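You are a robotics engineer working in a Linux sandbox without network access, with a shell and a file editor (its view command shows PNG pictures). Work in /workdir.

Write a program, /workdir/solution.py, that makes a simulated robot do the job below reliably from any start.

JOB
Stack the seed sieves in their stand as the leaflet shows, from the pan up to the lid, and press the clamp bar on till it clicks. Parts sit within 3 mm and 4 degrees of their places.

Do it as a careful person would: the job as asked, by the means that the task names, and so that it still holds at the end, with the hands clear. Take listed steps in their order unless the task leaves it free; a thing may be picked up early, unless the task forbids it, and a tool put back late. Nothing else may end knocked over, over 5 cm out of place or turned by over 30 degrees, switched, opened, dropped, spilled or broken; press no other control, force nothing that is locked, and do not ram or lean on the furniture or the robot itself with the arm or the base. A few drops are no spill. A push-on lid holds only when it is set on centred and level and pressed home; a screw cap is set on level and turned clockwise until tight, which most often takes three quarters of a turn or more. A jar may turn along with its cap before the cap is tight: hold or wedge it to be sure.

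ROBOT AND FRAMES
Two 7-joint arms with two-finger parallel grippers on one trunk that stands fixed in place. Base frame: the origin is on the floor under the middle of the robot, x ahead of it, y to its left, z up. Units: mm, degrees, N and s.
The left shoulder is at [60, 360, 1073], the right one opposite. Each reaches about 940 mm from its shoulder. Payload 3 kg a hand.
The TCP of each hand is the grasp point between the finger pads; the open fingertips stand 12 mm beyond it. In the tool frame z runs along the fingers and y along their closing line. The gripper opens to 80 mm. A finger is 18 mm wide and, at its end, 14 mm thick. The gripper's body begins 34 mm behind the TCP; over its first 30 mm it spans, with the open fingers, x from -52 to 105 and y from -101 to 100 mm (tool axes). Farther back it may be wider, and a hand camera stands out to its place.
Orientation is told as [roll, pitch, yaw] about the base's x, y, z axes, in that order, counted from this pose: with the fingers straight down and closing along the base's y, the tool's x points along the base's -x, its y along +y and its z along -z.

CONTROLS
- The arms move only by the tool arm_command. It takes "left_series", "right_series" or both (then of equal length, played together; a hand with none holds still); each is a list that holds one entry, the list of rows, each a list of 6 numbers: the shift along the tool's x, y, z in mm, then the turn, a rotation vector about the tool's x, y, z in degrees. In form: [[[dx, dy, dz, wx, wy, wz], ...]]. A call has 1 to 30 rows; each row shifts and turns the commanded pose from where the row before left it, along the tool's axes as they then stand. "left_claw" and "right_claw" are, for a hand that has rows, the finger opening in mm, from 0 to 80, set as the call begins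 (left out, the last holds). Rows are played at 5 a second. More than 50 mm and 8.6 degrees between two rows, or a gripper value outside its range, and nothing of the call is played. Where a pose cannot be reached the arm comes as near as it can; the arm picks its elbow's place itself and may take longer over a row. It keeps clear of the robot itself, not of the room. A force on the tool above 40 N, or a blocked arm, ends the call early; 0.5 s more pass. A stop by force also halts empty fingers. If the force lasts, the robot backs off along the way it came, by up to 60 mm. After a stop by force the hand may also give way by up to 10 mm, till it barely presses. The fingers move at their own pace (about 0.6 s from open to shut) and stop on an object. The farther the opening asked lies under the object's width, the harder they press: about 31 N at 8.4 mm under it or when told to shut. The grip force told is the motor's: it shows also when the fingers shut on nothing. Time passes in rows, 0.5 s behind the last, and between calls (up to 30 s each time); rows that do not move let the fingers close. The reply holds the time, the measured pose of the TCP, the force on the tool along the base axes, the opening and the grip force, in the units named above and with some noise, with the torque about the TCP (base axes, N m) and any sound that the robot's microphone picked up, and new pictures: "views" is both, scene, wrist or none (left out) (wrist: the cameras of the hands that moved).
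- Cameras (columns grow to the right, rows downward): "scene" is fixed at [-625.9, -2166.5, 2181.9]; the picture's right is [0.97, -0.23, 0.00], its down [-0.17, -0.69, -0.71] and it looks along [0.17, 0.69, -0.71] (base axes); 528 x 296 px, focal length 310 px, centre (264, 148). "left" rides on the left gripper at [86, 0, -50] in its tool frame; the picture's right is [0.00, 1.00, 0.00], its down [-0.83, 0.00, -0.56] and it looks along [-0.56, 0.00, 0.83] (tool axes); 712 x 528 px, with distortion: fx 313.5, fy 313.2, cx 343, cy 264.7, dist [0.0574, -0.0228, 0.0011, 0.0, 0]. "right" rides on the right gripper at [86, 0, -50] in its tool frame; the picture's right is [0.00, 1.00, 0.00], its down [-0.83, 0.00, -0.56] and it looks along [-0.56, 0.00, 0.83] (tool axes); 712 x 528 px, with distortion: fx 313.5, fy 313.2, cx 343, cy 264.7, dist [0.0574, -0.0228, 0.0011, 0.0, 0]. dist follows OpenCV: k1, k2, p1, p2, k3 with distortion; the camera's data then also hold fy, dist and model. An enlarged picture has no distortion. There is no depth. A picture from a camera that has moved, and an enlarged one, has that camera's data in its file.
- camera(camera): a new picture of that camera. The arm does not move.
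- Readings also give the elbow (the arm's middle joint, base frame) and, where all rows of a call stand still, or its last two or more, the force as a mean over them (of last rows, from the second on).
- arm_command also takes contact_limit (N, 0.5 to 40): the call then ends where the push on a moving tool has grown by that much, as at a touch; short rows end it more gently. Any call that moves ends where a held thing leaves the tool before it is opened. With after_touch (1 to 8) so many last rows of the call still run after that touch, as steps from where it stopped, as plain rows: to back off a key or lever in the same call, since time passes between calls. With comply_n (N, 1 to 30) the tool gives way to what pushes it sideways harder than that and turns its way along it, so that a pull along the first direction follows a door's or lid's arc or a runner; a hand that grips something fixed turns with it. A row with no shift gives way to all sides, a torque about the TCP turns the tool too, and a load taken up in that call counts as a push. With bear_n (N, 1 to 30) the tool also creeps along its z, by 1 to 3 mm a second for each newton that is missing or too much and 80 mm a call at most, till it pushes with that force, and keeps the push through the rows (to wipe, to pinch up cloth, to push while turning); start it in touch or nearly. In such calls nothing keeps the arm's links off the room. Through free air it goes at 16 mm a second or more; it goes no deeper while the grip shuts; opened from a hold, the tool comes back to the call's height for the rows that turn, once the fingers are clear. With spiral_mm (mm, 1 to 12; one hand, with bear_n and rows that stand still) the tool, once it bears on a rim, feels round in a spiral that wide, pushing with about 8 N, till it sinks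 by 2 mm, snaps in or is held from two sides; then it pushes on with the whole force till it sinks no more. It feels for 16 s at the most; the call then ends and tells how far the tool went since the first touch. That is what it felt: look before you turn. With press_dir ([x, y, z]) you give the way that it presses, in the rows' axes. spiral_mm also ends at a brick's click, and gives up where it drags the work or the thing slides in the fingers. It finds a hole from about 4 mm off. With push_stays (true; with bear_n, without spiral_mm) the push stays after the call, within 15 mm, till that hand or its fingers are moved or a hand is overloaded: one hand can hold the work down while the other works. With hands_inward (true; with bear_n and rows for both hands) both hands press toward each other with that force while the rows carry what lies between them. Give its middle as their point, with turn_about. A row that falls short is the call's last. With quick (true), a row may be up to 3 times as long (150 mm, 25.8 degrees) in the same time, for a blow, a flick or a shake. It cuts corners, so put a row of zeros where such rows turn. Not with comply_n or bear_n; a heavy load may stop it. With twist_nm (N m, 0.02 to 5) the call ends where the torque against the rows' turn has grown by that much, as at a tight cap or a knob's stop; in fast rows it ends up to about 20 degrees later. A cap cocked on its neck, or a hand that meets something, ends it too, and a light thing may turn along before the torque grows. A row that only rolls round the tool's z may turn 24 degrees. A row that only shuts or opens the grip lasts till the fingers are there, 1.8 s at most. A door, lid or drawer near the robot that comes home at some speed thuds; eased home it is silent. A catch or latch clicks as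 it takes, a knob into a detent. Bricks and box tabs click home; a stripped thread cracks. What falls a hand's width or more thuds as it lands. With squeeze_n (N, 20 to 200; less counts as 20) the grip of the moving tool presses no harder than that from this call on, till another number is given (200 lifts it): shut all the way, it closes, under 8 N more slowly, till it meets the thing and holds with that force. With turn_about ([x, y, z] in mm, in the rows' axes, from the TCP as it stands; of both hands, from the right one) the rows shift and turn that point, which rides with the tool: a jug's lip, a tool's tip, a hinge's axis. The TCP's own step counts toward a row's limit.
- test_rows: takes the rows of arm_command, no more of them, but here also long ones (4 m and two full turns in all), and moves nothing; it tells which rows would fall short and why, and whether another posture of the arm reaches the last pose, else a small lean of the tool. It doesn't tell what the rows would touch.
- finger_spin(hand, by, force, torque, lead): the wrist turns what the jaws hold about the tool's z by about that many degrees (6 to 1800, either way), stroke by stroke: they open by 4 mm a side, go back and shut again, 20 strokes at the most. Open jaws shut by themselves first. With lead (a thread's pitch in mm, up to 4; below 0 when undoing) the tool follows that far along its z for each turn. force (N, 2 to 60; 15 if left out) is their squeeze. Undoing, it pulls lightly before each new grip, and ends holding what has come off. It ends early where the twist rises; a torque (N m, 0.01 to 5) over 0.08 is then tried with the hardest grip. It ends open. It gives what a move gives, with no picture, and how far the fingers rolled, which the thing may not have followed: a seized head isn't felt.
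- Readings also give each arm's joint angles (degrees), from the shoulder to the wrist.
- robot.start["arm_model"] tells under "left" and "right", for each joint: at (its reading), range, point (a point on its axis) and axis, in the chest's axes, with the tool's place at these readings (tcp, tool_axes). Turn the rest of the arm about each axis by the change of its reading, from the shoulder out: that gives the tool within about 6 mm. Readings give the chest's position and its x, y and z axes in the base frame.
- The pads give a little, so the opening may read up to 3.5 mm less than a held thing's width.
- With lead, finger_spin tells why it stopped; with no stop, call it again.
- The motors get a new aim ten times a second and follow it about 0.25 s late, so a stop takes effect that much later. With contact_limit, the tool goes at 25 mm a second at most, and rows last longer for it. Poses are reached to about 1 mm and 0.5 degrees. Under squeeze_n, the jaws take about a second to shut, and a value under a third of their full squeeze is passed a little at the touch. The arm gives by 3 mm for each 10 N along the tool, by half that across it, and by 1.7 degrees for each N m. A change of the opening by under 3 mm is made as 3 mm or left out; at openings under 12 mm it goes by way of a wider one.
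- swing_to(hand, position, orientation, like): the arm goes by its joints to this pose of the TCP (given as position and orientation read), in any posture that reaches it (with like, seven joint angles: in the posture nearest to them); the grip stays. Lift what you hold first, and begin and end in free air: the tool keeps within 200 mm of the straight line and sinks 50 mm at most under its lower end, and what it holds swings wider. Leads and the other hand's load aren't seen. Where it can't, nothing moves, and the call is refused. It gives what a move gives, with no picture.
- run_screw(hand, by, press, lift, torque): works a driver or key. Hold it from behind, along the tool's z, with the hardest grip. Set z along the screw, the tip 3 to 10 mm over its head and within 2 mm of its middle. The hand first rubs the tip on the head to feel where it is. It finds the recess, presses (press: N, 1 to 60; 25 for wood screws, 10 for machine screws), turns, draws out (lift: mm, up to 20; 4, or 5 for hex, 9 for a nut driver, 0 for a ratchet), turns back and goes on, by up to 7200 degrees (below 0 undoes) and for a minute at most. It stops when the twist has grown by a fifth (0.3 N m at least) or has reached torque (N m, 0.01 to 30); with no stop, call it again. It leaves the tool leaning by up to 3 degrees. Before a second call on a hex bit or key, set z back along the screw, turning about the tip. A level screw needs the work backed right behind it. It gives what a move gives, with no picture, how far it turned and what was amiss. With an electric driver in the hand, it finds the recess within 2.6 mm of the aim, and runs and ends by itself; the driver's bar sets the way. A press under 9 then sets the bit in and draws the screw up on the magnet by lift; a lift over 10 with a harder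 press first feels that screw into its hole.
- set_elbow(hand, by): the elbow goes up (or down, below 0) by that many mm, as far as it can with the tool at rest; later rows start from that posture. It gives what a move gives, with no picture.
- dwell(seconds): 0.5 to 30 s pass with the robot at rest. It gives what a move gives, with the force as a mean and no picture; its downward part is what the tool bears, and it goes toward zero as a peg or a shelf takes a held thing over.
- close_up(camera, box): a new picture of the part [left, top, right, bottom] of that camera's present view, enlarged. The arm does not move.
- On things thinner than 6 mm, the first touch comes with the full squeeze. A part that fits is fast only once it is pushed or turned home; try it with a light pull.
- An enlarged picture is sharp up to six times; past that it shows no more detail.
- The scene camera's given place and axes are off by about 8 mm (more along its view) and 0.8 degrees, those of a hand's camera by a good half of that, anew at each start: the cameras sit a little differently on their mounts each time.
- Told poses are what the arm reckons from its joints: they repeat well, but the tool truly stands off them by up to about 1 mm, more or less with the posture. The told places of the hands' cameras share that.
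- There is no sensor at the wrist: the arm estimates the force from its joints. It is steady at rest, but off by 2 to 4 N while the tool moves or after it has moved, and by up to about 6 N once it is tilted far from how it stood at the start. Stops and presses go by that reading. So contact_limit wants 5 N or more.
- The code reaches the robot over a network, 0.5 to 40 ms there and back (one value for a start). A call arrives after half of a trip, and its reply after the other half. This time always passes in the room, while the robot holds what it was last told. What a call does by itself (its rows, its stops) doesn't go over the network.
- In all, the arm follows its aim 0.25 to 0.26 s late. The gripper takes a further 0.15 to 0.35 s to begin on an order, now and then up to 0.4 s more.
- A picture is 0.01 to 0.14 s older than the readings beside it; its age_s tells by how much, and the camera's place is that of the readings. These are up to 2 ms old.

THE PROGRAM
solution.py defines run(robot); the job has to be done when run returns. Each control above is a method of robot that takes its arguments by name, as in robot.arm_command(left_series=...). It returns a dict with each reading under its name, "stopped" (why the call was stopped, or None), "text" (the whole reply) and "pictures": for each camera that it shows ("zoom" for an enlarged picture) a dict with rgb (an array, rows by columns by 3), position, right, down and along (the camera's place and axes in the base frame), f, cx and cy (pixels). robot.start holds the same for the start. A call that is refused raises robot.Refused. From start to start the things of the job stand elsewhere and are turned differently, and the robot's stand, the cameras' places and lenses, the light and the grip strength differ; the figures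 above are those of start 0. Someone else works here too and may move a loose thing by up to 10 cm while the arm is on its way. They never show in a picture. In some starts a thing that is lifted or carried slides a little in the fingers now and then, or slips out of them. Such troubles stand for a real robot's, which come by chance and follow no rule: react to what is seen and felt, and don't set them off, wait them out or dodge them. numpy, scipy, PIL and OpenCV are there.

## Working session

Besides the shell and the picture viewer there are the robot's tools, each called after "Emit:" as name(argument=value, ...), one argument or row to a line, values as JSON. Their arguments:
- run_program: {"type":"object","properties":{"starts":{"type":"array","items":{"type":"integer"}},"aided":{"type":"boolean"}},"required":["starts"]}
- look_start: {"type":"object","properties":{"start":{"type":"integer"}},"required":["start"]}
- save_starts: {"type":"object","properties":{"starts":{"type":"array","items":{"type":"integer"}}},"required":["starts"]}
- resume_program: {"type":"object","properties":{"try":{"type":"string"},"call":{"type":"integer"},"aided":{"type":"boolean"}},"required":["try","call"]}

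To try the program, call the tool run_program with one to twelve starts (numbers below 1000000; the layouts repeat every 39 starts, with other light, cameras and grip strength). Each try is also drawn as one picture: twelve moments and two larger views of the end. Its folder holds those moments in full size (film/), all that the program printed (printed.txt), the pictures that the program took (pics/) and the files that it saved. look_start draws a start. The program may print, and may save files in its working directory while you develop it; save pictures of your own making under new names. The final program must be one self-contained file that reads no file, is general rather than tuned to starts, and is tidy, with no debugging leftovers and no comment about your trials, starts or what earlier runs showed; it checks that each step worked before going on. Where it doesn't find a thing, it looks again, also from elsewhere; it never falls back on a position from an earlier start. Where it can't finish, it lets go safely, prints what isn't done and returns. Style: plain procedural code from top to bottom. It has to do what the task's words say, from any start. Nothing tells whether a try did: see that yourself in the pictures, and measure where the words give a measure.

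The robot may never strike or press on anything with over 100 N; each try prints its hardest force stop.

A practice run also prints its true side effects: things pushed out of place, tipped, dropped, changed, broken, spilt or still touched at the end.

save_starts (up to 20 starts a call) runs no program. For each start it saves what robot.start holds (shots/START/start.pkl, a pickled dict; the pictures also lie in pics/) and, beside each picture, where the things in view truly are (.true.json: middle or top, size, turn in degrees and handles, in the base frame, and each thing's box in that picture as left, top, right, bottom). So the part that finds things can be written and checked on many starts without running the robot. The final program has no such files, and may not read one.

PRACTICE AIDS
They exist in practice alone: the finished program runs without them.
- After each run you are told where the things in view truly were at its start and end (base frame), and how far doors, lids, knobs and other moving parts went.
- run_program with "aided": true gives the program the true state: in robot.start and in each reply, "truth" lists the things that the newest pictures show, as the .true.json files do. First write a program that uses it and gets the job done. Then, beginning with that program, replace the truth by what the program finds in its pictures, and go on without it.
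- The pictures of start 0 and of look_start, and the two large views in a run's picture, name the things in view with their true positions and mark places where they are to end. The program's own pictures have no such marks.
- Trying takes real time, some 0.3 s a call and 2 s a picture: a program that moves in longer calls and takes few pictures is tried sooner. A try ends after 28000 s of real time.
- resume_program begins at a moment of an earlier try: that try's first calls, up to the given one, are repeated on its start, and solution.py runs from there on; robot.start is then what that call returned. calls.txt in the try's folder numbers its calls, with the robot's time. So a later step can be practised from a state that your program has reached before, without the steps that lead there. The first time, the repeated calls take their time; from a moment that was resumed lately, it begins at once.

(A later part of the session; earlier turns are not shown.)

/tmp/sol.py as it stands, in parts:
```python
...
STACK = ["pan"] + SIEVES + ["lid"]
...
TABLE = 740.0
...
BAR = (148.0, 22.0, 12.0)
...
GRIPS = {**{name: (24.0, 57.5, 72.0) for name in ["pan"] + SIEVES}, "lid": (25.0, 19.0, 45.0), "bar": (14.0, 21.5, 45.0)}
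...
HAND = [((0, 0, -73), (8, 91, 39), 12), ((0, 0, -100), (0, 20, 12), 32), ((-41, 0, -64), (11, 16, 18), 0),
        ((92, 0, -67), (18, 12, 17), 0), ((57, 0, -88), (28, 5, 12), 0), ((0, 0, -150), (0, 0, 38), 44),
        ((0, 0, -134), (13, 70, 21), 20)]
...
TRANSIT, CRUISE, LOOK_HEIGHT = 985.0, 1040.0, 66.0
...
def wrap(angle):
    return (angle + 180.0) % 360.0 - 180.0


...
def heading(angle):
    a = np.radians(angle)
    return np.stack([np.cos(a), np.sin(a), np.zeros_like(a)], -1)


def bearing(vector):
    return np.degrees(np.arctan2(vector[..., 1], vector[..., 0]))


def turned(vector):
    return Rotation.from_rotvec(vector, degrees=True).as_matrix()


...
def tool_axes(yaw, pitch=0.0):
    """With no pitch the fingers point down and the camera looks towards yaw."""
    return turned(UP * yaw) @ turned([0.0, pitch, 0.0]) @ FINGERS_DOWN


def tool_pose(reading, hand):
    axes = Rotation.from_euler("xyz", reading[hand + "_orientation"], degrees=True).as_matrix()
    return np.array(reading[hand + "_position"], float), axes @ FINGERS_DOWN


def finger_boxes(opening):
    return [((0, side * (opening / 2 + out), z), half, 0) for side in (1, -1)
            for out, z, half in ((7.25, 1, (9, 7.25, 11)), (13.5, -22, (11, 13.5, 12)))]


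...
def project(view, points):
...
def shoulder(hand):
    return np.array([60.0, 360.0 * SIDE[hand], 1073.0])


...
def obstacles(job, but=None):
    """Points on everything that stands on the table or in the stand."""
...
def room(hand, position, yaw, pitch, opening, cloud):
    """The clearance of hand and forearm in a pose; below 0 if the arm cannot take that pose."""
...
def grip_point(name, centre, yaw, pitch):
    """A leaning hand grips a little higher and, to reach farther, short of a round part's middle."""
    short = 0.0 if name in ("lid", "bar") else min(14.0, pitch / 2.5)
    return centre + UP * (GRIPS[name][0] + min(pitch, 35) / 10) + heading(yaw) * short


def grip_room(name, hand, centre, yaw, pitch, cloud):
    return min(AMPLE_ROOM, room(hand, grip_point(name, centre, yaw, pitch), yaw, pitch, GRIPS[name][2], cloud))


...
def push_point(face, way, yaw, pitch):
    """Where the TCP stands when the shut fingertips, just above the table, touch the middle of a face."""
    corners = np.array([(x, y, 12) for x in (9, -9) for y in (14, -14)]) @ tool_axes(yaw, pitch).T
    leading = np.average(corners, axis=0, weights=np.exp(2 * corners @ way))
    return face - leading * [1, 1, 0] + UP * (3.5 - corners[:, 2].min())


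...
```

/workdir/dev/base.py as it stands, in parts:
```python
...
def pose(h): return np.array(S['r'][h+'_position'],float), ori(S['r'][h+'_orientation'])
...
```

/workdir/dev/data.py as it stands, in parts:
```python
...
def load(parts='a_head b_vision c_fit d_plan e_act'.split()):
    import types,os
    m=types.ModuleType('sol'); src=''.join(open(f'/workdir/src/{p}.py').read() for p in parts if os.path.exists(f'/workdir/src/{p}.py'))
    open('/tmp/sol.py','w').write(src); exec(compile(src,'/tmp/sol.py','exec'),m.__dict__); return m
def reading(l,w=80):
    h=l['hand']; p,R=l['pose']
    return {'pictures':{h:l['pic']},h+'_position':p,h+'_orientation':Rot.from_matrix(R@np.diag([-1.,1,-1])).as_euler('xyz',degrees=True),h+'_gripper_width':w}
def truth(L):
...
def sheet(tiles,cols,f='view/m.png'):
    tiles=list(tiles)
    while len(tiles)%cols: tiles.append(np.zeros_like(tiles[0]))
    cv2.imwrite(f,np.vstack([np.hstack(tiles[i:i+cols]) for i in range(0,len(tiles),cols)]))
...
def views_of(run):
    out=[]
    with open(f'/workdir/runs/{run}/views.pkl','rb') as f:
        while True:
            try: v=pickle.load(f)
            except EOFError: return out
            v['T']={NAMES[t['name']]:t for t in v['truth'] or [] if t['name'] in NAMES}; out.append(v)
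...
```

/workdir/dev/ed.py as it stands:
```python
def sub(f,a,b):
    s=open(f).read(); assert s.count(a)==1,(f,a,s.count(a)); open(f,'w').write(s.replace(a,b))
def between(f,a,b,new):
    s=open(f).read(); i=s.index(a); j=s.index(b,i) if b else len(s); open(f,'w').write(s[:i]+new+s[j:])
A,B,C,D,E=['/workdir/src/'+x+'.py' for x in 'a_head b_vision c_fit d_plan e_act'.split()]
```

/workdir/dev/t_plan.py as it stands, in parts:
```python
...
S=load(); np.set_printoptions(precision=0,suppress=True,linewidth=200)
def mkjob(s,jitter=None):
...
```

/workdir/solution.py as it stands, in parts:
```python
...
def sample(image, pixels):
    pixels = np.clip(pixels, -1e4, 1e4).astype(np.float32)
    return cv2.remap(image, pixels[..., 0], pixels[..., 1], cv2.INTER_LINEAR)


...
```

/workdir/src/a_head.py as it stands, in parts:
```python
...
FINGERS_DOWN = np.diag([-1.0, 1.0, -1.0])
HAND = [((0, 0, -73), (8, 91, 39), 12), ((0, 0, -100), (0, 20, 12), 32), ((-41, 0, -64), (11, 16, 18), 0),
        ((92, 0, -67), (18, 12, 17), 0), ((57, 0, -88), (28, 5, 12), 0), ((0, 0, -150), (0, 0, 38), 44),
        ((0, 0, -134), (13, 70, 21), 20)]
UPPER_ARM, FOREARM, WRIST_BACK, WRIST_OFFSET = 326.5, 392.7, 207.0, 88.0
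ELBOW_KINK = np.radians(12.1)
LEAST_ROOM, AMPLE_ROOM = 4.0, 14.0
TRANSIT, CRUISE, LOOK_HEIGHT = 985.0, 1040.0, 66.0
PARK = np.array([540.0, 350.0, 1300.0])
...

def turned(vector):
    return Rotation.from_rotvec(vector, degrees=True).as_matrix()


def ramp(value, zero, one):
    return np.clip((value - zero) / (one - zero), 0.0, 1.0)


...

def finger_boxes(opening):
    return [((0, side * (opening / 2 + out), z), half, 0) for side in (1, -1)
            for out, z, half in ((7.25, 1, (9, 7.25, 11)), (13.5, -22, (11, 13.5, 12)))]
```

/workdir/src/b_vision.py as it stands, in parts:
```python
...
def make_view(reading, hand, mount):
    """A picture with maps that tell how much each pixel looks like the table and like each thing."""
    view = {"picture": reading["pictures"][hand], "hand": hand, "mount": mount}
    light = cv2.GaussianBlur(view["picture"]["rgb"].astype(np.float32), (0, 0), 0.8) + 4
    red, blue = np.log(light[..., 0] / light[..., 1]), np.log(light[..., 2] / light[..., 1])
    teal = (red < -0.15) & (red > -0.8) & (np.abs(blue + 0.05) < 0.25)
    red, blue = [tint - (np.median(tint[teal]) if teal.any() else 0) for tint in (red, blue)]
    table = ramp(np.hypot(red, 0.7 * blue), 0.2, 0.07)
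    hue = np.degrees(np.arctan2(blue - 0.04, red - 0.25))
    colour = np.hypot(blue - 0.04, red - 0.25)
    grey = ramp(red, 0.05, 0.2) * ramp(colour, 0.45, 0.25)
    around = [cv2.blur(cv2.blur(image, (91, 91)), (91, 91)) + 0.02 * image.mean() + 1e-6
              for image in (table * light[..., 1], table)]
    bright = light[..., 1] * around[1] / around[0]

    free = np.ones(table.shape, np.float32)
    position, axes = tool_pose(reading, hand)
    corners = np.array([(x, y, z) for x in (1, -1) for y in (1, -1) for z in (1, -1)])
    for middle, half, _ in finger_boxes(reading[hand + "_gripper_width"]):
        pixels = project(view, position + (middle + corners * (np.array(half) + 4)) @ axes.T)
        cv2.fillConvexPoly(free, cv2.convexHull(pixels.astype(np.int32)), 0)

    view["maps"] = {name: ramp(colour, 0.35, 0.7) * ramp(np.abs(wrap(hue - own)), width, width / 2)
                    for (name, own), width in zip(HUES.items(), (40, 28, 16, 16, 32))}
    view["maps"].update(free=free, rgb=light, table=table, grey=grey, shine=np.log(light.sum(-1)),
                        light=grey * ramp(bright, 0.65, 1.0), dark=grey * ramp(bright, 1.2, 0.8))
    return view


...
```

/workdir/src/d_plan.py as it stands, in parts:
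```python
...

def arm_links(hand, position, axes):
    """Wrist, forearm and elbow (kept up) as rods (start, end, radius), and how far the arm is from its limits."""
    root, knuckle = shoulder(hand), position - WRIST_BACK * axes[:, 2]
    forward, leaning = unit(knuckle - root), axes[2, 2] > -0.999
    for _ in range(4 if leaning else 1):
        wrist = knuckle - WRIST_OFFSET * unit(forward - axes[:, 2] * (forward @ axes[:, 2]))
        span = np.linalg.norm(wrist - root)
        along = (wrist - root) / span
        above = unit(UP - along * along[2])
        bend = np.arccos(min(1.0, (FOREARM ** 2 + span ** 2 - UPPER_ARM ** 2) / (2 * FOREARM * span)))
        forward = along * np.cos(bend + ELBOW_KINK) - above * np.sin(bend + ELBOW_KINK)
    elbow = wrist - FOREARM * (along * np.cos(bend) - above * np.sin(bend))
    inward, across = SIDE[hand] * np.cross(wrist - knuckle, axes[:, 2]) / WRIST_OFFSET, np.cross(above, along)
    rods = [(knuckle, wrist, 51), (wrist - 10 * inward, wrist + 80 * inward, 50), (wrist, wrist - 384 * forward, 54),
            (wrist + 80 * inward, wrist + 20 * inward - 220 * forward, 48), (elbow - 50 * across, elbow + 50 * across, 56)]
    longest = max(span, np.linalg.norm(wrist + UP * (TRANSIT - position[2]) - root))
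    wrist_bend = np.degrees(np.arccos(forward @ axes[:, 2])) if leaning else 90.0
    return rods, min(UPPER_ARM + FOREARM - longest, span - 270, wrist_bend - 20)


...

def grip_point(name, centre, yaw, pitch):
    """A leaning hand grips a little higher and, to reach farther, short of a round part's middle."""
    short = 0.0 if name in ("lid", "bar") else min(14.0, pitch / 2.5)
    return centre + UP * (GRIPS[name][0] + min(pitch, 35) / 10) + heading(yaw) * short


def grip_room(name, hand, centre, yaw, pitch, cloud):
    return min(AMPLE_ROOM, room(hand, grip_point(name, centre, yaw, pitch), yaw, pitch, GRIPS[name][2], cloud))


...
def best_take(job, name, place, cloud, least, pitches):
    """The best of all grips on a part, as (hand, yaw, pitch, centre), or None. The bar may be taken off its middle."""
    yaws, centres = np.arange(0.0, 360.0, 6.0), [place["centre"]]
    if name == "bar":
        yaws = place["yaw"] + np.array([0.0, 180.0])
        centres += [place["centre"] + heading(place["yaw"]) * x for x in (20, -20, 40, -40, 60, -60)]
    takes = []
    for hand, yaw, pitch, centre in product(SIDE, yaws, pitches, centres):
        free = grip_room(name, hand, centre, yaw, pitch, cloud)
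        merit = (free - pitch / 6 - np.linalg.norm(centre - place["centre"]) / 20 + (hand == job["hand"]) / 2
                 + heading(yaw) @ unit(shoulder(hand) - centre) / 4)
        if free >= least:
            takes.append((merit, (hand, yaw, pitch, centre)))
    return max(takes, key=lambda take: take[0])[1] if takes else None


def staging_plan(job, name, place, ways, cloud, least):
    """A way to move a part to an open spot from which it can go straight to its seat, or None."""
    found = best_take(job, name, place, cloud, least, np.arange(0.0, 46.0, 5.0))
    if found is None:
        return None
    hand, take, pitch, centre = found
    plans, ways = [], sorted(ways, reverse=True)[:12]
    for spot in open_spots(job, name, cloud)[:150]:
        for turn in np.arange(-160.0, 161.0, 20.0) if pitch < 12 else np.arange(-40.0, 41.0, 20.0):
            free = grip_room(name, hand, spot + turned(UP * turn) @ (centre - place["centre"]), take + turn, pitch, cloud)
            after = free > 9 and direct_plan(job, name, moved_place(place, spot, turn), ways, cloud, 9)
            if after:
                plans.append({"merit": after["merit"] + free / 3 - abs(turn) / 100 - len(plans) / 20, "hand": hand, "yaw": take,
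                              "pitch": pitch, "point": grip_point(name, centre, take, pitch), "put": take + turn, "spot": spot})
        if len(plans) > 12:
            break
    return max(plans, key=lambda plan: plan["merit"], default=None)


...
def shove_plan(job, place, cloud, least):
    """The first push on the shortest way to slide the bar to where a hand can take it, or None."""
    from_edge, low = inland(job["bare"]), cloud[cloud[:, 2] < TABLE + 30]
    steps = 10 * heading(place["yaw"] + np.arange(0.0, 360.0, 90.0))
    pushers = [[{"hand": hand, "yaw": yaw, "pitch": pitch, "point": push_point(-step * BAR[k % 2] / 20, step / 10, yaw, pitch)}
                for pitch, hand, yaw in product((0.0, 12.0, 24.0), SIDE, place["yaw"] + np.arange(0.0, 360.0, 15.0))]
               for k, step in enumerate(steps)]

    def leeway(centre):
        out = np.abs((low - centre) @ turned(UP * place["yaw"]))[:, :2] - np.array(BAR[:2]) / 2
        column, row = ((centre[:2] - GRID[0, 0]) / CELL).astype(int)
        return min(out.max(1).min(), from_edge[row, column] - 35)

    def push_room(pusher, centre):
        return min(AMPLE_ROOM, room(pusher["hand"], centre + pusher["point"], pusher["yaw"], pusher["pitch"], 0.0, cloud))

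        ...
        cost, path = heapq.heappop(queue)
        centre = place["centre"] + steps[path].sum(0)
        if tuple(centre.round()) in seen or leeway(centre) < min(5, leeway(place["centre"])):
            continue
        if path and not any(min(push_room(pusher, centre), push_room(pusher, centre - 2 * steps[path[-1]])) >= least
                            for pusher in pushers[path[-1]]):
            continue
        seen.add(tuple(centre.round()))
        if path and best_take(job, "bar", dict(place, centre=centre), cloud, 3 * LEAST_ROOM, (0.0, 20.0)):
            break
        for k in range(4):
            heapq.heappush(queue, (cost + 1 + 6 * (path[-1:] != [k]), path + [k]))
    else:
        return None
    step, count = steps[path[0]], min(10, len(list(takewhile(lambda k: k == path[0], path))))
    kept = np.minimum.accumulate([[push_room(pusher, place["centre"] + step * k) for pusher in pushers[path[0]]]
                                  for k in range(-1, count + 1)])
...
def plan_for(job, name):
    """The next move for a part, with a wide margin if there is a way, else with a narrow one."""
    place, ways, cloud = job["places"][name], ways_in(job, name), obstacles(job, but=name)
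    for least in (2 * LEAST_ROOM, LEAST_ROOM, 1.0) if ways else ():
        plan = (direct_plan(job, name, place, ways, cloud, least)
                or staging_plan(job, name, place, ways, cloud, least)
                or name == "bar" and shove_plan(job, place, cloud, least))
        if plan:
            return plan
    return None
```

```bash
cd /workdir && cp -r src /tmp/src_v2 && cat > /tmp/c.py <<'EOF'
import sys; sys.path.insert(0,'dev')
from t_plan import *
from numpy import cross
unit,UP,SIDE=S.unit,S.UP,S.SIDE
st=pickle.load(open('shots/0/start.pkl','rb')); print([j['range'] for j in st['arm_model']['left']['joints']] if 'joints' in st['arm_model']['left'] else st['arm_model']['left'])
def ang(axis,a,b): return np.degrees(np.arctan2(axis@cross(a,b),a@b))
def arm(hand,position,axes,swivel):
    root,z,side=S.shoulder(hand),axes[:,2],SIDE[hand]; knuckle=position-207*z; forward=unit(knuckle-root)
    for _ in range(6):
        outward=unit(forward-z*(forward@z)); wrist=knuckle-88*outward; span=np.linalg.norm(wrist-root); along=(wrist-root)/span
        above=S.turned(-side*swivel*along)@unit(UP-along*along[2]) if 0 else unit(UP-along*along[2]); above=above*np.cos(np.radians(swivel))+side*cross(along,above)*np.sin(np.radians(swivel))
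        bend=np.arccos(min(1.,(S.FOREARM**2+span**2-S.UPPER_ARM**2)/(2*S.FOREARM*span)))
        forward=along*np.cos(bend+S.ELBOW_KINK)-above*np.sin(bend+S.ELBOW_KINK)
    elbow=wrist-S.FOREARM*(along*np.cos(bend)-above*np.sin(bend)); across=cross(above,along); hinge=cross(outward,z); inward=-side*hinge
    upper=S.turned(-14.6*across)@unit(elbow-root); level=unit(upper*[1,1,0])*np.sign(upper[:2]@along[:2]); pivot=cross(UP,level)
    J=[-side*S.bearing(level),ang(pivot,UP,upper),-side*ang(upper,pivot,across),ang(across,upper,forward),-side*ang(forward,across,hinge),ang(hinge,forward,z),side*S.wrap(ang(-z,outward,-axes[:,0])+45*side)-45]
    rods=[(knuckle,wrist,51),(wrist-10*inward,wrist+80*inward,50),(wrist,wrist-384*forward,54),(wrist+80*inward,wrist+20*inward-220*forward,48),(elbow-50*across,elbow+50*across,56)]
    return rods,np.array(J),elbow,span
for v in views_of('016_start110')[::9]+views_of('015_start96')[14:22:3]:
    h=v['hand']; r=v['reading']; p,A=S.tool_pose(r,h)
    sw=min(np.arange(-60,60,1.),key=lambda s:np.linalg.norm(arm(h,p,A,s)[2]-r[h+'_elbow'])); a=arm(h,p,A,sw)
    print(h,sw,a[2]-r[h+'_elbow'],a[1],a[1]-r[h+'_joint angles'])
def parts(hand,position,yaw,pitch,opening,cloud,sw):
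    axes=S.tool_axes(yaw,pitch); rods,J,_,span=arm(hand,position,axes,sw); o=[719.2-span,J[5]-15,160-abs(J[6]+45)]
    local=(cloud-position)@axes; l=99
    for middle,half,rounding in S.HAND+S.finger_boxes(opening):
        out=np.maximum(np.abs(local-middle)-half,0); flat=np.maximum(np.hypot(out[:,0],out[:,1])-rounding,0); l=min(l,np.hypot(flat,out[:,2]).min())
    o.append(l)
    for s,e,r in rods:
        line=e-s; n=s+np.clip((cloud-s)@line/(line@line),0,1)[:,None]*line; o.append((np.linalg.norm(cloud-n,axis=1)-r).min())
    return np.array(o)
for s,n in ((34,'yellow'),(38,'orange')):
    job=mkjob(s); cloud=S.obstacles(job,n); c=job['places'][n]['centre']
    for sw in (0,30,60):
        R=[(parts(h,S.grip_point(n,c,y,p),y,p,72,cloud,sw),h,y,p) for h in S.SIDE for y in range(120,260,4) for p in range(20,65,5)]
        R.sort(key=lambda r:-r[0].min())
        for r in R[:2]: print(s,sw,*r)
EOF
OMP_NUM_THREADS=1 python3 /tmp/c.py; python3 - <<'EOF'
import sys; sys.path.insert(0,'/workdir/dev')
from data import *
for v in views_of('016_start114'):
    if 80<v['n']<100 and 'green' in v['T']: print(v['n'],v['T']['green']['centre'])
EOF
```

```text
{'at': [8.54, 15.4, 5.52, 106.57, -1.73, 58.1, 14.8], 'range': [[-164.0, 164.0], [-99.0, 99.0], [-164.0, 164.0], [6.0, 174.0], [-164.0, 164.0], [-33.0, 179.0], [-209.0, 119.0]], 'point': [[60.0, 360.0, 0.0], [60.0, 360.0, 0.0], [143.0, 347.5, 304.7], [220.1, 327.9, 282.8], [578.1, 236.1, 150.0], [578.1, 236.1, 150.0], [663.2, 213.6, 43.0]], 'axis': [[0.0, 0.0, -1.0], [0.1485, 0.9889, 0.0], [-0.2626, 0.0394, -0.9641], [0.2396, 0.9705, -0.0256], [-0.8209, 0.2166, 0.5284], [0.2552, 0.9669, 0.0001], [-0.0001, -0.0001, 1.0]], 'slides': [False, False, False, False, False, False, False], 'tcp': [663.2, 213.6, -57.0], 'tool_axes': [[-1.0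, -0.0003, -0.0001], [-0.0003, 1.0, 0.0001], [0.0001, 0.0001, -1.0]]}
left -3.0 [ 1.  2. -1.] [ 52.  -8. -19. 116.   6.  92.  23.] [ 2. -0. -2. -0. -0.  0.  0.]
left 0.0 [-1. -0.  0.] [ 55.  27.   0. 120.   0.  33. -75.] [ 1.  0. -1. -0.  1.  0. -0.]
left -3.0 [ 1.  1. -0.] [ 52.  -8. -19. 116.   6.  91.  23.] [ 2. -0. -1. -0. -0.  0.  0.]
right 0.0 [ 1. -0.  0.] [ 31.  52.   0.  87.  -1.  42. -56.] [-0.  0.  0. -0. -0.  0.  0.]
left 0.0 [-2. -1. -0.] [ 36.  19.  -0. 122.  -0.  39. -24.] [ 1.  0. -1. -0.  1.  0. -0.]
right 0.0 [-1.  2.  0.] [  26.   26.   -0.  140.   -0.   15. -110.] [ 1. -0. -1. -0.  1.  0. -1.]
left 2.0 [-1. -2. -0.] [ 28.  19.  -6. 134.   4.  27.  59.] [ 1.  0. -1. -0.  1.  0. -0.]
right -2.0 [-1.  2. -0.] [ 46.  -7. -13. 116.   7.  92.  22.] [-3.  0.  3. -0.  0.  0. -0.]
left 1.0 [-1. -2.  0.] [ 34.   5. -11. 108. -12.  70. -73.] [ 4.  0. -4. -0.  0. -0. -0.]
right 1.0 [-1.  1. -0.] [ 33.   5. -11. 108. -11.  70. -73.] [ 4.  0. -4. -0.  0.  0. -0.]
left -2.0 [-1. -1. -0.] [ 46.  -7. -13. 116.   7.  92.  22.] [-2.  0.  2. -0.  0.  0. -0.]
34 0 [14. -4.  9. 61. 54. 53. -3. -5. -7.] right 204 40
34 0 [12. -2. -3. 59. 59. 56. -3.  6. -8.] right 208 40
34 30 [ 5. 24. 39. 28.  6. 64.  5. 41.  0.] right 232 60
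34 30 [ 5. 18. 33. 35. 26. 71. -1. 38.  5.] right 228 55
34 60 [ 1. 34. 21. 44. 26. 57. -7. 15.  2.] right 236 50
34 60 [-3. 33. -8. 58. 80. 78. -7.  8. -8.] right 228 35
38 0 [  3.   3.   8.   0.  23.  50.  51.  54. 349.] left 148 40
38 0 [  3.   1.  19.   0.  16.  53.  49.  61. 350.] left 152 40
38 30 [  1.   6.  20.   0.   1.  51.  52.  61. 343.] left 160 40
38 30 [  2.   3.  87.   0.   4.  30.  49.  33. 345.] left 180 50
38 60 [  1.  22.  26.   0.  54.  31.  52.  33. 335.] left 128 60
38 60 [  0.  17.  18.   0.  57.  20.  55.  22. 332.] left 132 55
84 [436.0, -58.0, 753.0]
91 [446.0, -120.0, 754.0]
93 [446.0, -120.0, 754.0]
95 [446.0, -120.0, 754.0]
99 [446.0, -120.0, 754.0]
```

```bash
cd /workdir && python3 - <<'EOF'
s=open('/tmp/c.py').read()
s=s[:s.index('st=pickle')]+s[s.index('def ang'):s.index('for v in views_of')]+s[s.index('def parts'):s.index('for s,n in')]
open('/tmp/arm.py','w').write(s)
EOF
cat > /tmp/c2.py <<'EOF'
exec(open('/tmp/arm.py').read())
for s,n in ((34,'yellow'),(38,'orange')):
    job=mkjob(s); cloud=S.obstacles(job,n); c=job['places'][n]['centre']
    for sw in (0,25):
        R=[(parts(h,c+UP*27+S.heading(y+sd)*27.5,y,p,20,cloud,sw),h,y,p,sd) for h in S.SIDE for y in range(90,280,6) for p in range(10,60,5) for sd in (90,-90)]
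        R.sort(key=lambda r:-r[0].min())
        for r in R[:3]: print(s,sw,*r)
EOF
cat > /tmp/c3.py <<'EOF'
exec(open('/tmp/arm.py').read())
job=mkjob(11); P=job['places']; job['seated']=S.STACK[:]
for k in S.STACK: P.pop(k)
cloud=S.obstacles(job,'bar'); b=P['bar']; print(b); ax=S.heading(b['yaw']); ax*=np.sign(ax[0]); lat=np.cross(UP,ax)
for d in (-10,10,30,50,70,90,110):
    o=[]
    for off in (-6,0,6):
        face=b['centre']+ax*(d-74)+lat*off
        R=[(S.room(h,S.push_point(face,ax,y,p),y,p,0,cloud),h[0],y,p) for h in S.SIDE for y in range(210,331,5) for p in range(0,33,4)]
        r=max(R); o.append('%.1f %s y%d p%d'%r)
    c=b['centre']+ax*d
    g=max((S.grip_room('bar',h,c+ax*x,y,p,cloud),h[0],x,p) for h in S.SIDE for x in (40,60,66) for y in (S.bearing(ax),S.bearing(ax)+180) for p in range(0,50,5))
    print(d,o,'grip %.1f %s o%d p%d'%g,flush=True)
EOF
export OMP_NUM_THREADS=1; python3 /tmp/c2.py > /tmp/o2 & python3 /tmp/c3.py; wait; cat /tmp/o2
```

```text
{'centre': array([ 509., -194.,  740.]), 'yaw': -165.0}
-10 ['0.0 r y330 p20', '0.0 r y330 p24', '3.9 r y285 p0'] grip 0.0 r o66 p45
10 ['0.0 r y330 p24', '3.9 r y290 p0', '9.6 r y290 p0'] grip 1.9 r o66 p40
30 ['3.4 r y285 p0', '4.6 l y285 p4', '7.9 r y295 p0'] grip 7.1 r o66 p35
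50 ['6.9 l y290 p4', '6.6 l y290 p8', '6.1 l y290 p16'] grip 12.0 r o66 p30
70 ['6.5 l y245 p4', '4.3 l y245 p12', '6.7 l y240 p8'] grip 14.0 r o66 p45
90 ['8.7 l y245 p8', '10.4 l y245 p12', '12.9 l y245 p16'] grip 14.0 r o66 p35
110 ['12.3 l y240 p4', '11.6 l y240 p12', '12.7 l y235 p12'] grip 14.0 r o66 p30
34 0 [-12.  -6.  29.  39.  83.  81.  -6.  35. -13.] right 216 50 -90
34 0 [  3.   5.   4.  39.  75.  71.  -9.  29. -16.] right 222 45 -90
34 0 [  5.   9.   9.  35.  79.  73.   2.  35. -17.] right 228 45 -90
34 25 [ 4. 21. 27. 33. 54. 78.  1. 40.  3.] right 234 50 -90
34 25 [ 6. 21. 35. 32. 41. 73. -1. 41.  8.] right 234 55 -90
34 25 [ 4. 27. 35. 35. 30. 74.  9. 44. -2.] right 240 55 -90
38 0 [  6.  30. 124.   0.   2.  19.  20.  40. 300.] right 150 50 90
38 0 [  7.  31. 130.   0.  11.  21.  23.  30. 300.] right 150 55 90
38 0 [ 12.  25. 131.   0.   7.  25.  26.  30. 311.] right 156 55 90
38 25 [  1.  33. 118.   0.  10.  22.  23.  45. 286.] right 144 50 90
38 25 [  1.  34. 123.   0.  19.  26.  27.  33. 286.] right 144 55 90
38 25 [  9.  23. 118.   0.   4.  24.  25.  35. 306.] right 150 50 90
```

```bash
cd /workdir && PYTHONPATH=dev python3 - <<'EOF'
from ed import *
sub(A,'''HAND = [((0, 0, -73), (8, 91, 39), 12), ((0, 0, -100), (0, 20, 12), 32), ((-41, 0, -64), (11, 16, 18), 0),
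        ((92, 0, -67), (18, 12, 17), 0), ((57, 0, -88), (28, 5, 12), 0), ((0, 0, -150), (0, 0, 38), 44),
        ((0, 0, -134), (13, 70, 21), 20)]
UPPER_ARM, FOREARM, WRIST_BACK, WRIST_OFFSET = 326.5, 392.7, 207.0, 88.0
ELBOW_KINK = np.radians(12.1)
LEAST_ROOM, AMPLE_ROOM = 4.0, 14.0
''','''HAND = np.array([(0, 0, -73, 8, 91, 39, 12), (0, 0, -100, 0, 20, 12, 32), (-41, 0, -64, 11, 16, 18, 0),
                 (92, 0, -67, 18, 12, 17, 0), (57, 0, -88, 28, 5, 12, 0), (0, 0, -150, 0, 0, 38, 44),
                 (0, 0, -134, 13, 70, 21, 20)], float)
UPPER_ARM, FOREARM, WRIST_BACK, WRIST_OFFSET = 326.5, 392.7, 207.0, 88.0
UPPER_ARM_KINK, FOREARM_KINK = 14.6, 12.1
SWIVELS = (0.0, 30.0)
LEAST_ROOM, AMPLE_ROOM = 4.0, 14.0
''')
between(A,'def turned(','def ramp','''def cross(a, b):
    return np.array([a[1] * b[2] - a[2] * b[1], a[2] * b[0] - a[0] * b[2], a[0] * b[1] - a[1] * b[0]])


def angle_about(axis, start, end):
    return np.degrees(np.arctan2(axis @ cross(start, end), start @ end))


def turned(vector):
    """The rotation matrix of a rotation vector."""
    return cv2.Rodrigues(np.radians(vector))[0]


''')
between(A,'def finger_boxes',None,'''def finger_boxes(opening):
    return np.array([(0, side * (opening / 2 + out), z, *half, 0) for side in (1, -1)
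                     for out, z, half in ((7.25, 1, (9, 7.25, 11)), (13.5, -22, (11, 13.5, 12)))])
''')
sub(B,'''    for middle, half, _ in finger_boxes(reading[hand + "_gripper_width"]):
        pixels = project(view, position + (middle + corners * (np.array(half) + 4)) @ axes.T)
''','''    for box in finger_boxes(reading[hand + "_gripper_width"]):
        pixels = project(view, position + (box[:3] + corners * (box[3:6] + 4)) @ axes.T)
''')
between(D,'def arm_links','def grip_point','''def arm_shape(hand, position, axes, swivel):
    """Knuckle, wrist, elbow, the forearm's direction and the axes of the elbow's and the wrist's hinges.

    The elbow stands up, turned inward by swivel.
    """
    root, along_tool = shoulder(hand), axes[:, 2]
    knuckle = position - WRIST_BACK * along_tool
    forward = unit(knuckle - root)
    for _ in range(5 if swivel or along_tool[2] > -0.999 else 1):
        wrist_hinge = unit(cross(forward, along_tool))
        wrist = knuckle - WRIST_OFFSET * cross(along_tool, wrist_hinge)
        span, along = np.linalg.norm(wrist - root), unit(wrist - root)
        elbow_hinge = turned(SIDE[hand] * swivel * along) @ unit(cross(UP, along))
        bend = np.degrees(np.arccos(min(1.0, (FOREARM ** 2 + span ** 2 - UPPER_ARM ** 2) / (2 * FOREARM * span))))
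        forward = turned((bend + FOREARM_KINK) * elbow_hinge) @ along
    return knuckle, wrist, wrist - FOREARM * turned(bend * elbow_hinge) @ along, forward, elbow_hinge, wrist_hinge


def posture(hand, position, axes, swivel):
    """The seven joint angles for a pose."""
    _, wrist, elbow, forward, elbow_hinge, wrist_hinge = arm_shape(hand, position, axes, swivel)
    side, upper = SIDE[hand], turned(-UPPER_ARM_KINK * elbow_hinge) @ unit(elbow - shoulder(hand))
    ahead = unit(upper * [1, 1, 0]) * np.sign(upper[:2] @ (wrist - shoulder(hand))[:2])
    shoulder_hinge = cross(UP, ahead)
    return [-side * bearing(ahead), angle_about(shoulder_hinge, UP, upper), side * angle_about(upper, elbow_hinge, shoulder_hinge),
            angle_about(elbow_hinge, upper, forward), side * angle_about(forward, wrist_hinge, elbow_hinge),
            angle_about(wrist_hinge, forward, axes[:, 2]), wrap(side * angle_about(axes[:, 2], axes[:, 1], wrist_hinge) + 45) - 45]


def arm_room(hand, position, axes, swivel, cloud):
    """The clearance of wrist, forearm and elbow, taken as rods. Nearness to the arm's limits counts likewise."""
    knuckle, wrist, elbow, forward, elbow_hinge, wrist_hinge = arm_shape(hand, position, axes, swivel)
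    spans = [np.linalg.norm(wrist + UP * lift - shoulder(hand)) for lift in (0.0, TRANSIT - position[2])]
    spare = min(UPPER_ARM + FOREARM - max(spans), spans[0] - 270, angle_about(wrist_hinge, forward, axes[:, 2]) - 15,
                152 - abs(wrap(SIDE[hand] * angle_about(axes[:, 2], axes[:, 1], wrist_hinge) + 45)))
    if spare < 0:
        return spare - 100
    inward = -SIDE[hand] * wrist_hinge
    rods = [(knuckle, wrist, 51), (wrist - 10 * inward, wrist + 80 * inward, 50), (wrist, wrist - 384 * forward, 54),
            (wrist + 80 * inward, wrist + 20 * inward - 220 * forward, 48), (elbow - 50 * elbow_hinge, elbow + 50 * elbow_hinge, 56)]
    least, tall = LEAST_ROOM + spare, cloud[cloud[:, 2] > wrist[2] - 130]
    for start, end, radius in rods:
        line = end - start
        nearest = start + np.clip((tall - start) @ line / (line @ line), 0, 1)[:, None] * line
        least = min(least, np.min(np.linalg.norm(tall - nearest, axis=1), initial=min(start[2], end[2]) - TABLE) - radius)
    return least


def room(hand, position, yaw, pitch, opening, cloud):
    """The clearance of hand and arm in a stance, up to what is ample; far below 0 if the arm cannot take it."""
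    axes, boxes = tool_axes(yaw, pitch), np.vstack([HAND, finger_boxes(opening)])
    local = (cloud - position) @ axes
    local = local[np.all(np.abs(local - [29, 0, -88]) < np.array([81, 103, 100]) + AMPLE_ROOM, axis=1)]
    out = np.abs(local[:, None] - boxes[:, :3]) - boxes[:, 3:6]
    flat = np.linalg.norm(np.maximum(out[..., :2], 0), axis=-1) + np.minimum(out[..., :2].max(-1), 0) - boxes[:, 6]
    gaps = np.hypot(np.maximum(flat, 0), np.maximum(out[..., 2], 0)) + np.minimum(np.maximum(flat, out[..., 2]), 0)
    lowest = position[2] + HAND[:, :3] @ axes[2] - HAND[:, 3:6] @ np.abs(axes[2]) - HAND[:, 6] * abs(axes[2, 0])
    least = min(np.min(gaps, initial=AMPLE_ROOM), lowest.min() - TABLE)
    arm = -100.0
    for swivel in SWIVELS if least > -LEAST_ROOM else ():
        arm = max(arm, arm_room(hand, position, axes, swivel, cloud))
        if arm >= least or np.linalg.norm(position - shoulder(hand)) < 880:
            break
    return min(least, arm)


''')
sub(D,"    return min(AMPLE_ROOM, room(hand, grip_point(name, centre, yaw, pitch), yaw, pitch, GRIPS[name][2], cloud))","    return room(hand, grip_point(name, centre, yaw, pitch), yaw, pitch, GRIPS[name][2], cloud)")
sub(D,"""        return min(AMPLE_ROOM, room(pusher["hand"], centre + pusher["point"], pusher["yaw"], pusher["pitch"], 0.0, cloud))""","""        return room(pusher["hand"], centre + pusher["point"], pusher["yaw"], pusher["pitch"], 0.0, cloud)""")
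sub(D,"np.arange(0.0, 360.0, 6.0), [place","np.arange(0.0, 360.0, 4.0), [place")
sub(D,"np.arange(0.0, 46.0, 5.0))","np.arange(0.0, 46.0 if name == \"bar\" else 56.0, 5.0))")
sub(D,'''    pushers = [[{"hand": hand, "yaw": yaw, "pitch": pitch, "point": push_point(-step * BAR[k % 2] / 20, step / 10, yaw, pitch)}
                for pitch, hand, yaw in product((0.0, 12.0, 24.0), SIDE, place["yaw"] + np.arange(0.0, 360.0, 15.0))]
               for k, step in enumerate(steps)]
''','''    yaws = place["yaw"] + np.arange(0.0, 360.0, 15.0 if least > LEAST_ROOM else 5.0)
    pushers = [[{"hand": hand, "yaw": yaw, "pitch": pitch,
                 "point": push_point(steps[k - 1] * aside / 10 - step * BAR[k % 2] / 20, step / 10, yaw, pitch)}
                for aside, pitch, hand, yaw in product((0.0, 6.0, -6.0), (0.0, 12.0, 24.0), SIDE, yaws)]
               for k, step in enumerate(steps)]
''')
sub(D,"3 * LEAST_ROOM, (0.0, 20.0))","3 * LEAST_ROOM, (0.0, 20.0, 35.0))")
sub(D,"(2 * LEAST_ROOM, LEAST_ROOM, 1.0)","(2 * LEAST_ROOM, LEAST_ROOM, 1.0, -2.0)")
EOF
cat > /tmp/c4.py <<'EOF'
import sys; sys.path.insert(0,'dev')
from t_plan import *
for v in views_of('016_start110')[::19]+views_of('015_start96')[14:22:3]:
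    h=v['hand']; r=v['reading']; p,A=S.tool_pose(r,h)
    sw=min(np.arange(-60,60,1.),key=lambda s:np.linalg.norm(S.arm_shape(h,p,A,s)[2]-r[h+'_elbow']))
    print(h,sw,S.arm_shape(h,p,A,sw)[2]-r[h+'_elbow'],np.array(S.posture(h,p,A,sw))-r[h+'_joint angles'])
print(S.arm_shape('left',np.array([600,360.,800]),S.tool_axes(0),30)[2])
EOF
export OMP_NUM_THREADS=1; python3 /tmp/c4.py; python3 dev/t_plan.py 34 38 > /tmp/o2 & python3 dev/t_plan.py 11 28 bar; wait; cat /tmp/o2
```

```text
left -3.0 [ 1.  2. -1.] [ 2. -0. -2. -0. -0.  0.  0.]
left 0.0 [1. 2. 0.] [-7.  0.  7. -0. -1.  0.  0.]
right -5.0 [ 0. -1.  0.] [-0.  0.  0. -0. -0.  0.  0.]
left 1.0 [-1. -2. -1.] [ 1.  0. -1. -0.  0.  0. -0.]
left 1.0 [-1. -2.  0.] [ 4.  0. -4. -0.  0. -0. -0.]
right 1.0 [-1.  1. -0.] [ 4.  0. -4. -0.  0.  0. -0.]
left -2.0 [-1. -1. -0.] [-2.  0.  2. -0.  0.  0. -0.]
[ 262.  204. 1276.]
11 bar shove(l4 p0 y-85 to15 d20) r1p25o60 r14/13 69
28 lid?|bar shove(l10 p0 y180 to95 d30) l11o20 l14/14 3
34 pan r14p10 r9/10|blu r11/9|gre r14/9|yel r2p50 r14/9|ora r14/9|red r10/9|lid r14/7|bar l14o60 l14/13 11
38 pan r14/10|blu r14/5|gre r14/9|yel l14 r14/9|ora NONE|red r14/9|lid r14p40 r14/7|bar r14/13 9
```

```bash
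cd /workdir && cat > /tmp/c2.py <<'EOF'
import sys; sys.path.insert(0,'dev')
from t_plan import *
UP=S.UP
job=mkjob(38); n='orange'; cloud=S.obstacles(job,n); c=job['places'][n]['centre']; print(job['places']['stand'],job['places']['leaflet'])
def best(f,ps=range(10,58,3)):
    for h in S.SIDE:
        R=sorted([(round(S.room(h,*f(y,p),cloud),1),y,p) for y in range(90,290,3) for p in ps],reverse=True); print('   ',h,R[:3])
print('grip'); best(lambda y,p:(S.grip_point(n,c,y,p),y,p,72))
print('grip short 18'); best(lambda y,p:(c+UP*28+S.heading(y)*18,y,p,72))
for sd in (90,-90): print('rim',sd); best(lambda y,p:(c+UP*29+S.heading(y+sd)*27.5,y,p,20))
for d in (90,120,60,-90,-120,-60):
    w=S.heading(float(d)); print('push',d)
    for h in S.SIDE:
        R=sorted([(round(min(S.room(h,S.push_point(c-w*(29-k),w,y,p)+UP*9,y,p,0,cloud) for k in (-6,20)),1),y,p) for y in range(90,290,6) for p in range(10,58,6)],reverse=True); print('   ',h,R[:2])
    print('    after 20',max((round(S.grip_room(n,h,c+w*20,y,p,cloud),1),h,y,p) for h in S.SIDE for y in range(90,290,4) for p in range(10,56,5)))
EOF
OMP_NUM_THREADS=1 python3 /tmp/c2.py | sed 's/np.float64//g'
```

```text
{'centre': array([749., -90., 740.]), 'yaw': -100.0} {'centre': array([1062.,  -28.,  740.]), 'yaw': -85.0}
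grip
    left [(-100.0, 288, 55), (-100.0, 288, 52), (-100.0, 288, 49)]
    right [((-45.2), 249, 46), ((-46.2), 249, 49), ((-47.9), 249, 55)]
grip short 18
    left [(-100.0, 288, 55), (-100.0, 288, 52), (-100.0, 288, 49)]
    right [((-42.7), 252, 55), ((-46.1), 252, 52), ((-46.2), 249, 43)]
rim 90
    left [(-100.0, 288, 55), (-100.0, 288, 52), (-100.0, 288, 49)]
    right [((0.2), 192, 31), ((-0.3), 195, 31), ((-2.6), 189, 28)]
rim -90
    left [(-100.0, 288, 55), (-100.0, 288, 52), (-100.0, 288, 49)]
    right [((-49.7), 258, 55), (-100.0, 288, 55), (-100.0, 288, 52)]
push 90
    left [(-100.0, 288, 52), (-100.0, 288, 46)]
    right [((-6.2), 186, 22), ((-9.8), 192, 22)]
    after 20 ((-0.1), 'left', 118, 55)
push 120
    left [(-100.0, 288, 52), (-100.0, 288, 46)]
    right [((-42.6), 228, 52), ((-45.5), 234, 52)]
    after 20 ((3.2), 'left', 114, 55)
push 60
    left [(-100.0, 288, 52), (-100.0, 288, 46)]
    right [((-45.2), 234, 40), (-100.0, 288, 52)]
    after 20 (-100.0, 'right', 286, 55)
push -90
    left [(-100.0, 288, 52), (-100.0, 288, 46)]
    right [(-100.0, 288, 52), (-100.0, 288, 46)]
    after 20 ((-6.6), 'right', 190, 25)
push -120
    left [(-100.0, 288, 52), (-100.0, 288, 46)]
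    right [(-100.0, 288, 52), (-100.0, 288, 46)]
    after 20 ((-2.9), 'right', 194, 20)
push -60
    left [(-100.0, 288, 52), (-100.0, 288, 46)]
    right [(-100.0, 288, 52), (-100.0, 288, 46)]
    after 20 ((-3.3), 'right', 194, 25)
```

```bash
cd /workdir && cat dev/handm.py; ls runs | head -30 | tr '\n' ' '; cp solution.py /tmp/solution_016.py; cat > /tmp/test_tail.py <<'EOF'

import pickle
def run(robot):
    job = {"robot": robot, "now": robot.start, "hand": "left", "held": None, "mounts": {hand: np.zeros(6) for hand in SIDE}}
    out = []
    def go(hand, p, yaw, pitch):
        job["now"] = robot.swing_to(hand=hand, position=list(map(float, p)), orientation=[0.0, float(pitch), float(yaw)], like=[float(x) for x in posture(hand, np.array(p, float), tool_axes(yaw, pitch), 0.0)])
    for hand, other in (("left", "right"), ("right", "left")):
        s = SIDE[hand]
        go(hand, (540, 350 * s, 1300), -90 * s, 0); go(other, (540, -350 * s, 1300), 90 * s, 0)
        go(hand, (560, 110 * s, 1200), -90 * s, -45)
        for yaw in (0, 90, 180):
            go(other, (560, -230 * s, 1060), yaw * s, 0)
            out.append((hand, other, {k: v for k, v in {**job["now"], **robot.camera(camera=hand)}.items() if k != "truth"}))
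    pickle.dump(out, open("hands.pkl", "wb"))
EOF
cat src/*.py /tmp/test_tail.py > solution.py
```

```text
import pickle,numpy as np,cv2
L=pickle.load(open('runs/005_start0/hand.pkl','rb'))
def rect(i,ax,off):
    (p,R),z=L[i]; s=3
    u=np.arange(-120*s,120*s)/s; w=np.arange(-200*s,25*s)/s
    U,W=np.meshgrid(u,w); T=np.zeros(U.shape+(3,)); T[...,ax]=U; T[...,1-ax]=off; T[...,2]=W
    P=T@R.T+p-z['position']; d=P@z['along']
    im=cv2.remap(z['rgb'][...,::-1].copy(),(z['cx']+z['f']*(P@z['right'])/d).astype('f'),(z['cy']+z['f']*(P@z['down'])/d).astype('f'),cv2.INTER_CUBIC)
    for k in range(-120,121,20):
        cv2.line(im,((k+120)*s,0),((k+120)*s,2000),(0,0,255),1); cv2.putText(im,str(k),((k+120)*s+2,12),0,.4,(255,0,0))
    for k in range(-200,25,20):
        cv2.line(im,(0,(k+200)*s),(2000,(k+200)*s),(0,0,255),1); cv2.putText(im,str(k),(2,(k+200)*s+12),0,.4,(255,0,0))
    return im
cv2.imwrite('view/m.png',np.vstack([np.hstack([rect(0,0,0),rect(2,1,0)]),np.hstack([rect(2,1,95),rect(5,1,-52)])]))
002_start1 004_start0 005_start0 006_start0 007_start1 008_start15 009_start39 009_start42 009_start47 009_start49 009_start52 009_start60 009_start62 009_start64 009_start71 009_start73 009_start75 009_start77 010_start15 011_start78 011_start79 011_start80 011_start81 011_start82 011_start83 011_start84 011_start85 011_start86 011_start87 011_start88 
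```

Emit:
run_program(
  starts=[0],
  aided=true,
)

```text
start 0: the program ran to its end; ended at 32 s after 18 calls; force stops 0; side effects: none; picture: runs/017_start0/film.png
truly, at the start (base frame, mm): sieve stand middle [797.0, -87.0, 832.0], turned -12.0 degrees; seed pan middle [725.0, -237.0, 753.0], turned -8.0 degrees; blue sieve middle [614.0, 112.0, 753.0], turned -47.0 degrees; green sieve middle [727.0, 34.0, 753.0], turned -103.0 degrees; yellow sieve middle [642.0, 202.0, 753.0], turned -9.0 degrees; orange sieve middle [633.0, 7.0, 753.0], turned 81.0 degrees; red sieve middle [630.0, -142.0, 753.0], turned 138.0 degrees; sieve lid middle [678.0, -348.0, 753.0], turned 83.0 degrees; clamp bar middle [844.0, -258.0, 746.0], turned 99.0 degrees
truly, at the end (base frame, mm): sieve stand middle [797.0, -87.0, 832.0], turned -12.0 degrees; seed pan middle [725.0, -237.0, 753.0], turned -8.0 degrees; blue sieve middle [614.0, 112.0, 753.0], turned -47.0 degrees; green sieve middle [727.0, 34.0, 753.0], turned -103.0 degrees; yellow sieve middle [642.0, 202.0, 753.0], turned -9.0 degrees; orange sieve middle [633.0, 7.0, 753.0], turned 81.0 degrees; red sieve middle [630.0, -142.0, 753.0], turned 138.0 degrees; sieve lid middle [678.0, -348.0, 753.0], turned 83.0 degrees; clamp bar middle [844.0, -258.0, 746.0], turned 99.0 degrees
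```

```bash
cd /workdir && cp /tmp/solution_016.py solution.py && cat > /tmp/c5.py <<'EOF'
import sys; sys.path.insert(0,'dev')
from data import *
S=load(); tiles=[]
for hand,other,r in pickle.load(open('runs/017_start0/hands.pkl','rb')):
    view=dict(picture=r['pictures'][hand],mount=np.zeros(6)); p,A=S.tool_pose(r,other)
    eye=(r['pictures'][hand]['position']-p)@A; ax=0 if abs(eye[1])>abs(eye[0]) else 1; s=1.7
    U,W=np.meshgrid(np.arange(-135*s,135*s)/s,np.arange(-270*s,25*s)/s); T=np.zeros(U.shape+(3,)); T[...,ax]=U; T[...,2]=W
    im=S.sample(r['pictures'][hand]['rgb'],S.project(view,p+T@A.T))[...,::-1].copy()
    f=lambda u,w:(int((u+135)*s),int((w+270)*s))
    for b in S.HAND: cv2.rectangle(im,f(b[ax]-b[3+ax]-b[6],b[2]-b[5]),f(b[ax]+b[3+ax]+b[6],b[2]+b[5]),(0,0,255),1)
    cv2.putText(im,f"{other} +{'xy'[ax]}-> eye {eye.round()}",(5,15),0,.5,(255,0,0),2); tiles.append(im)
sheet(tiles,3)
EOF
python3 /tmp/c5.py
```

```text
(no output)
```

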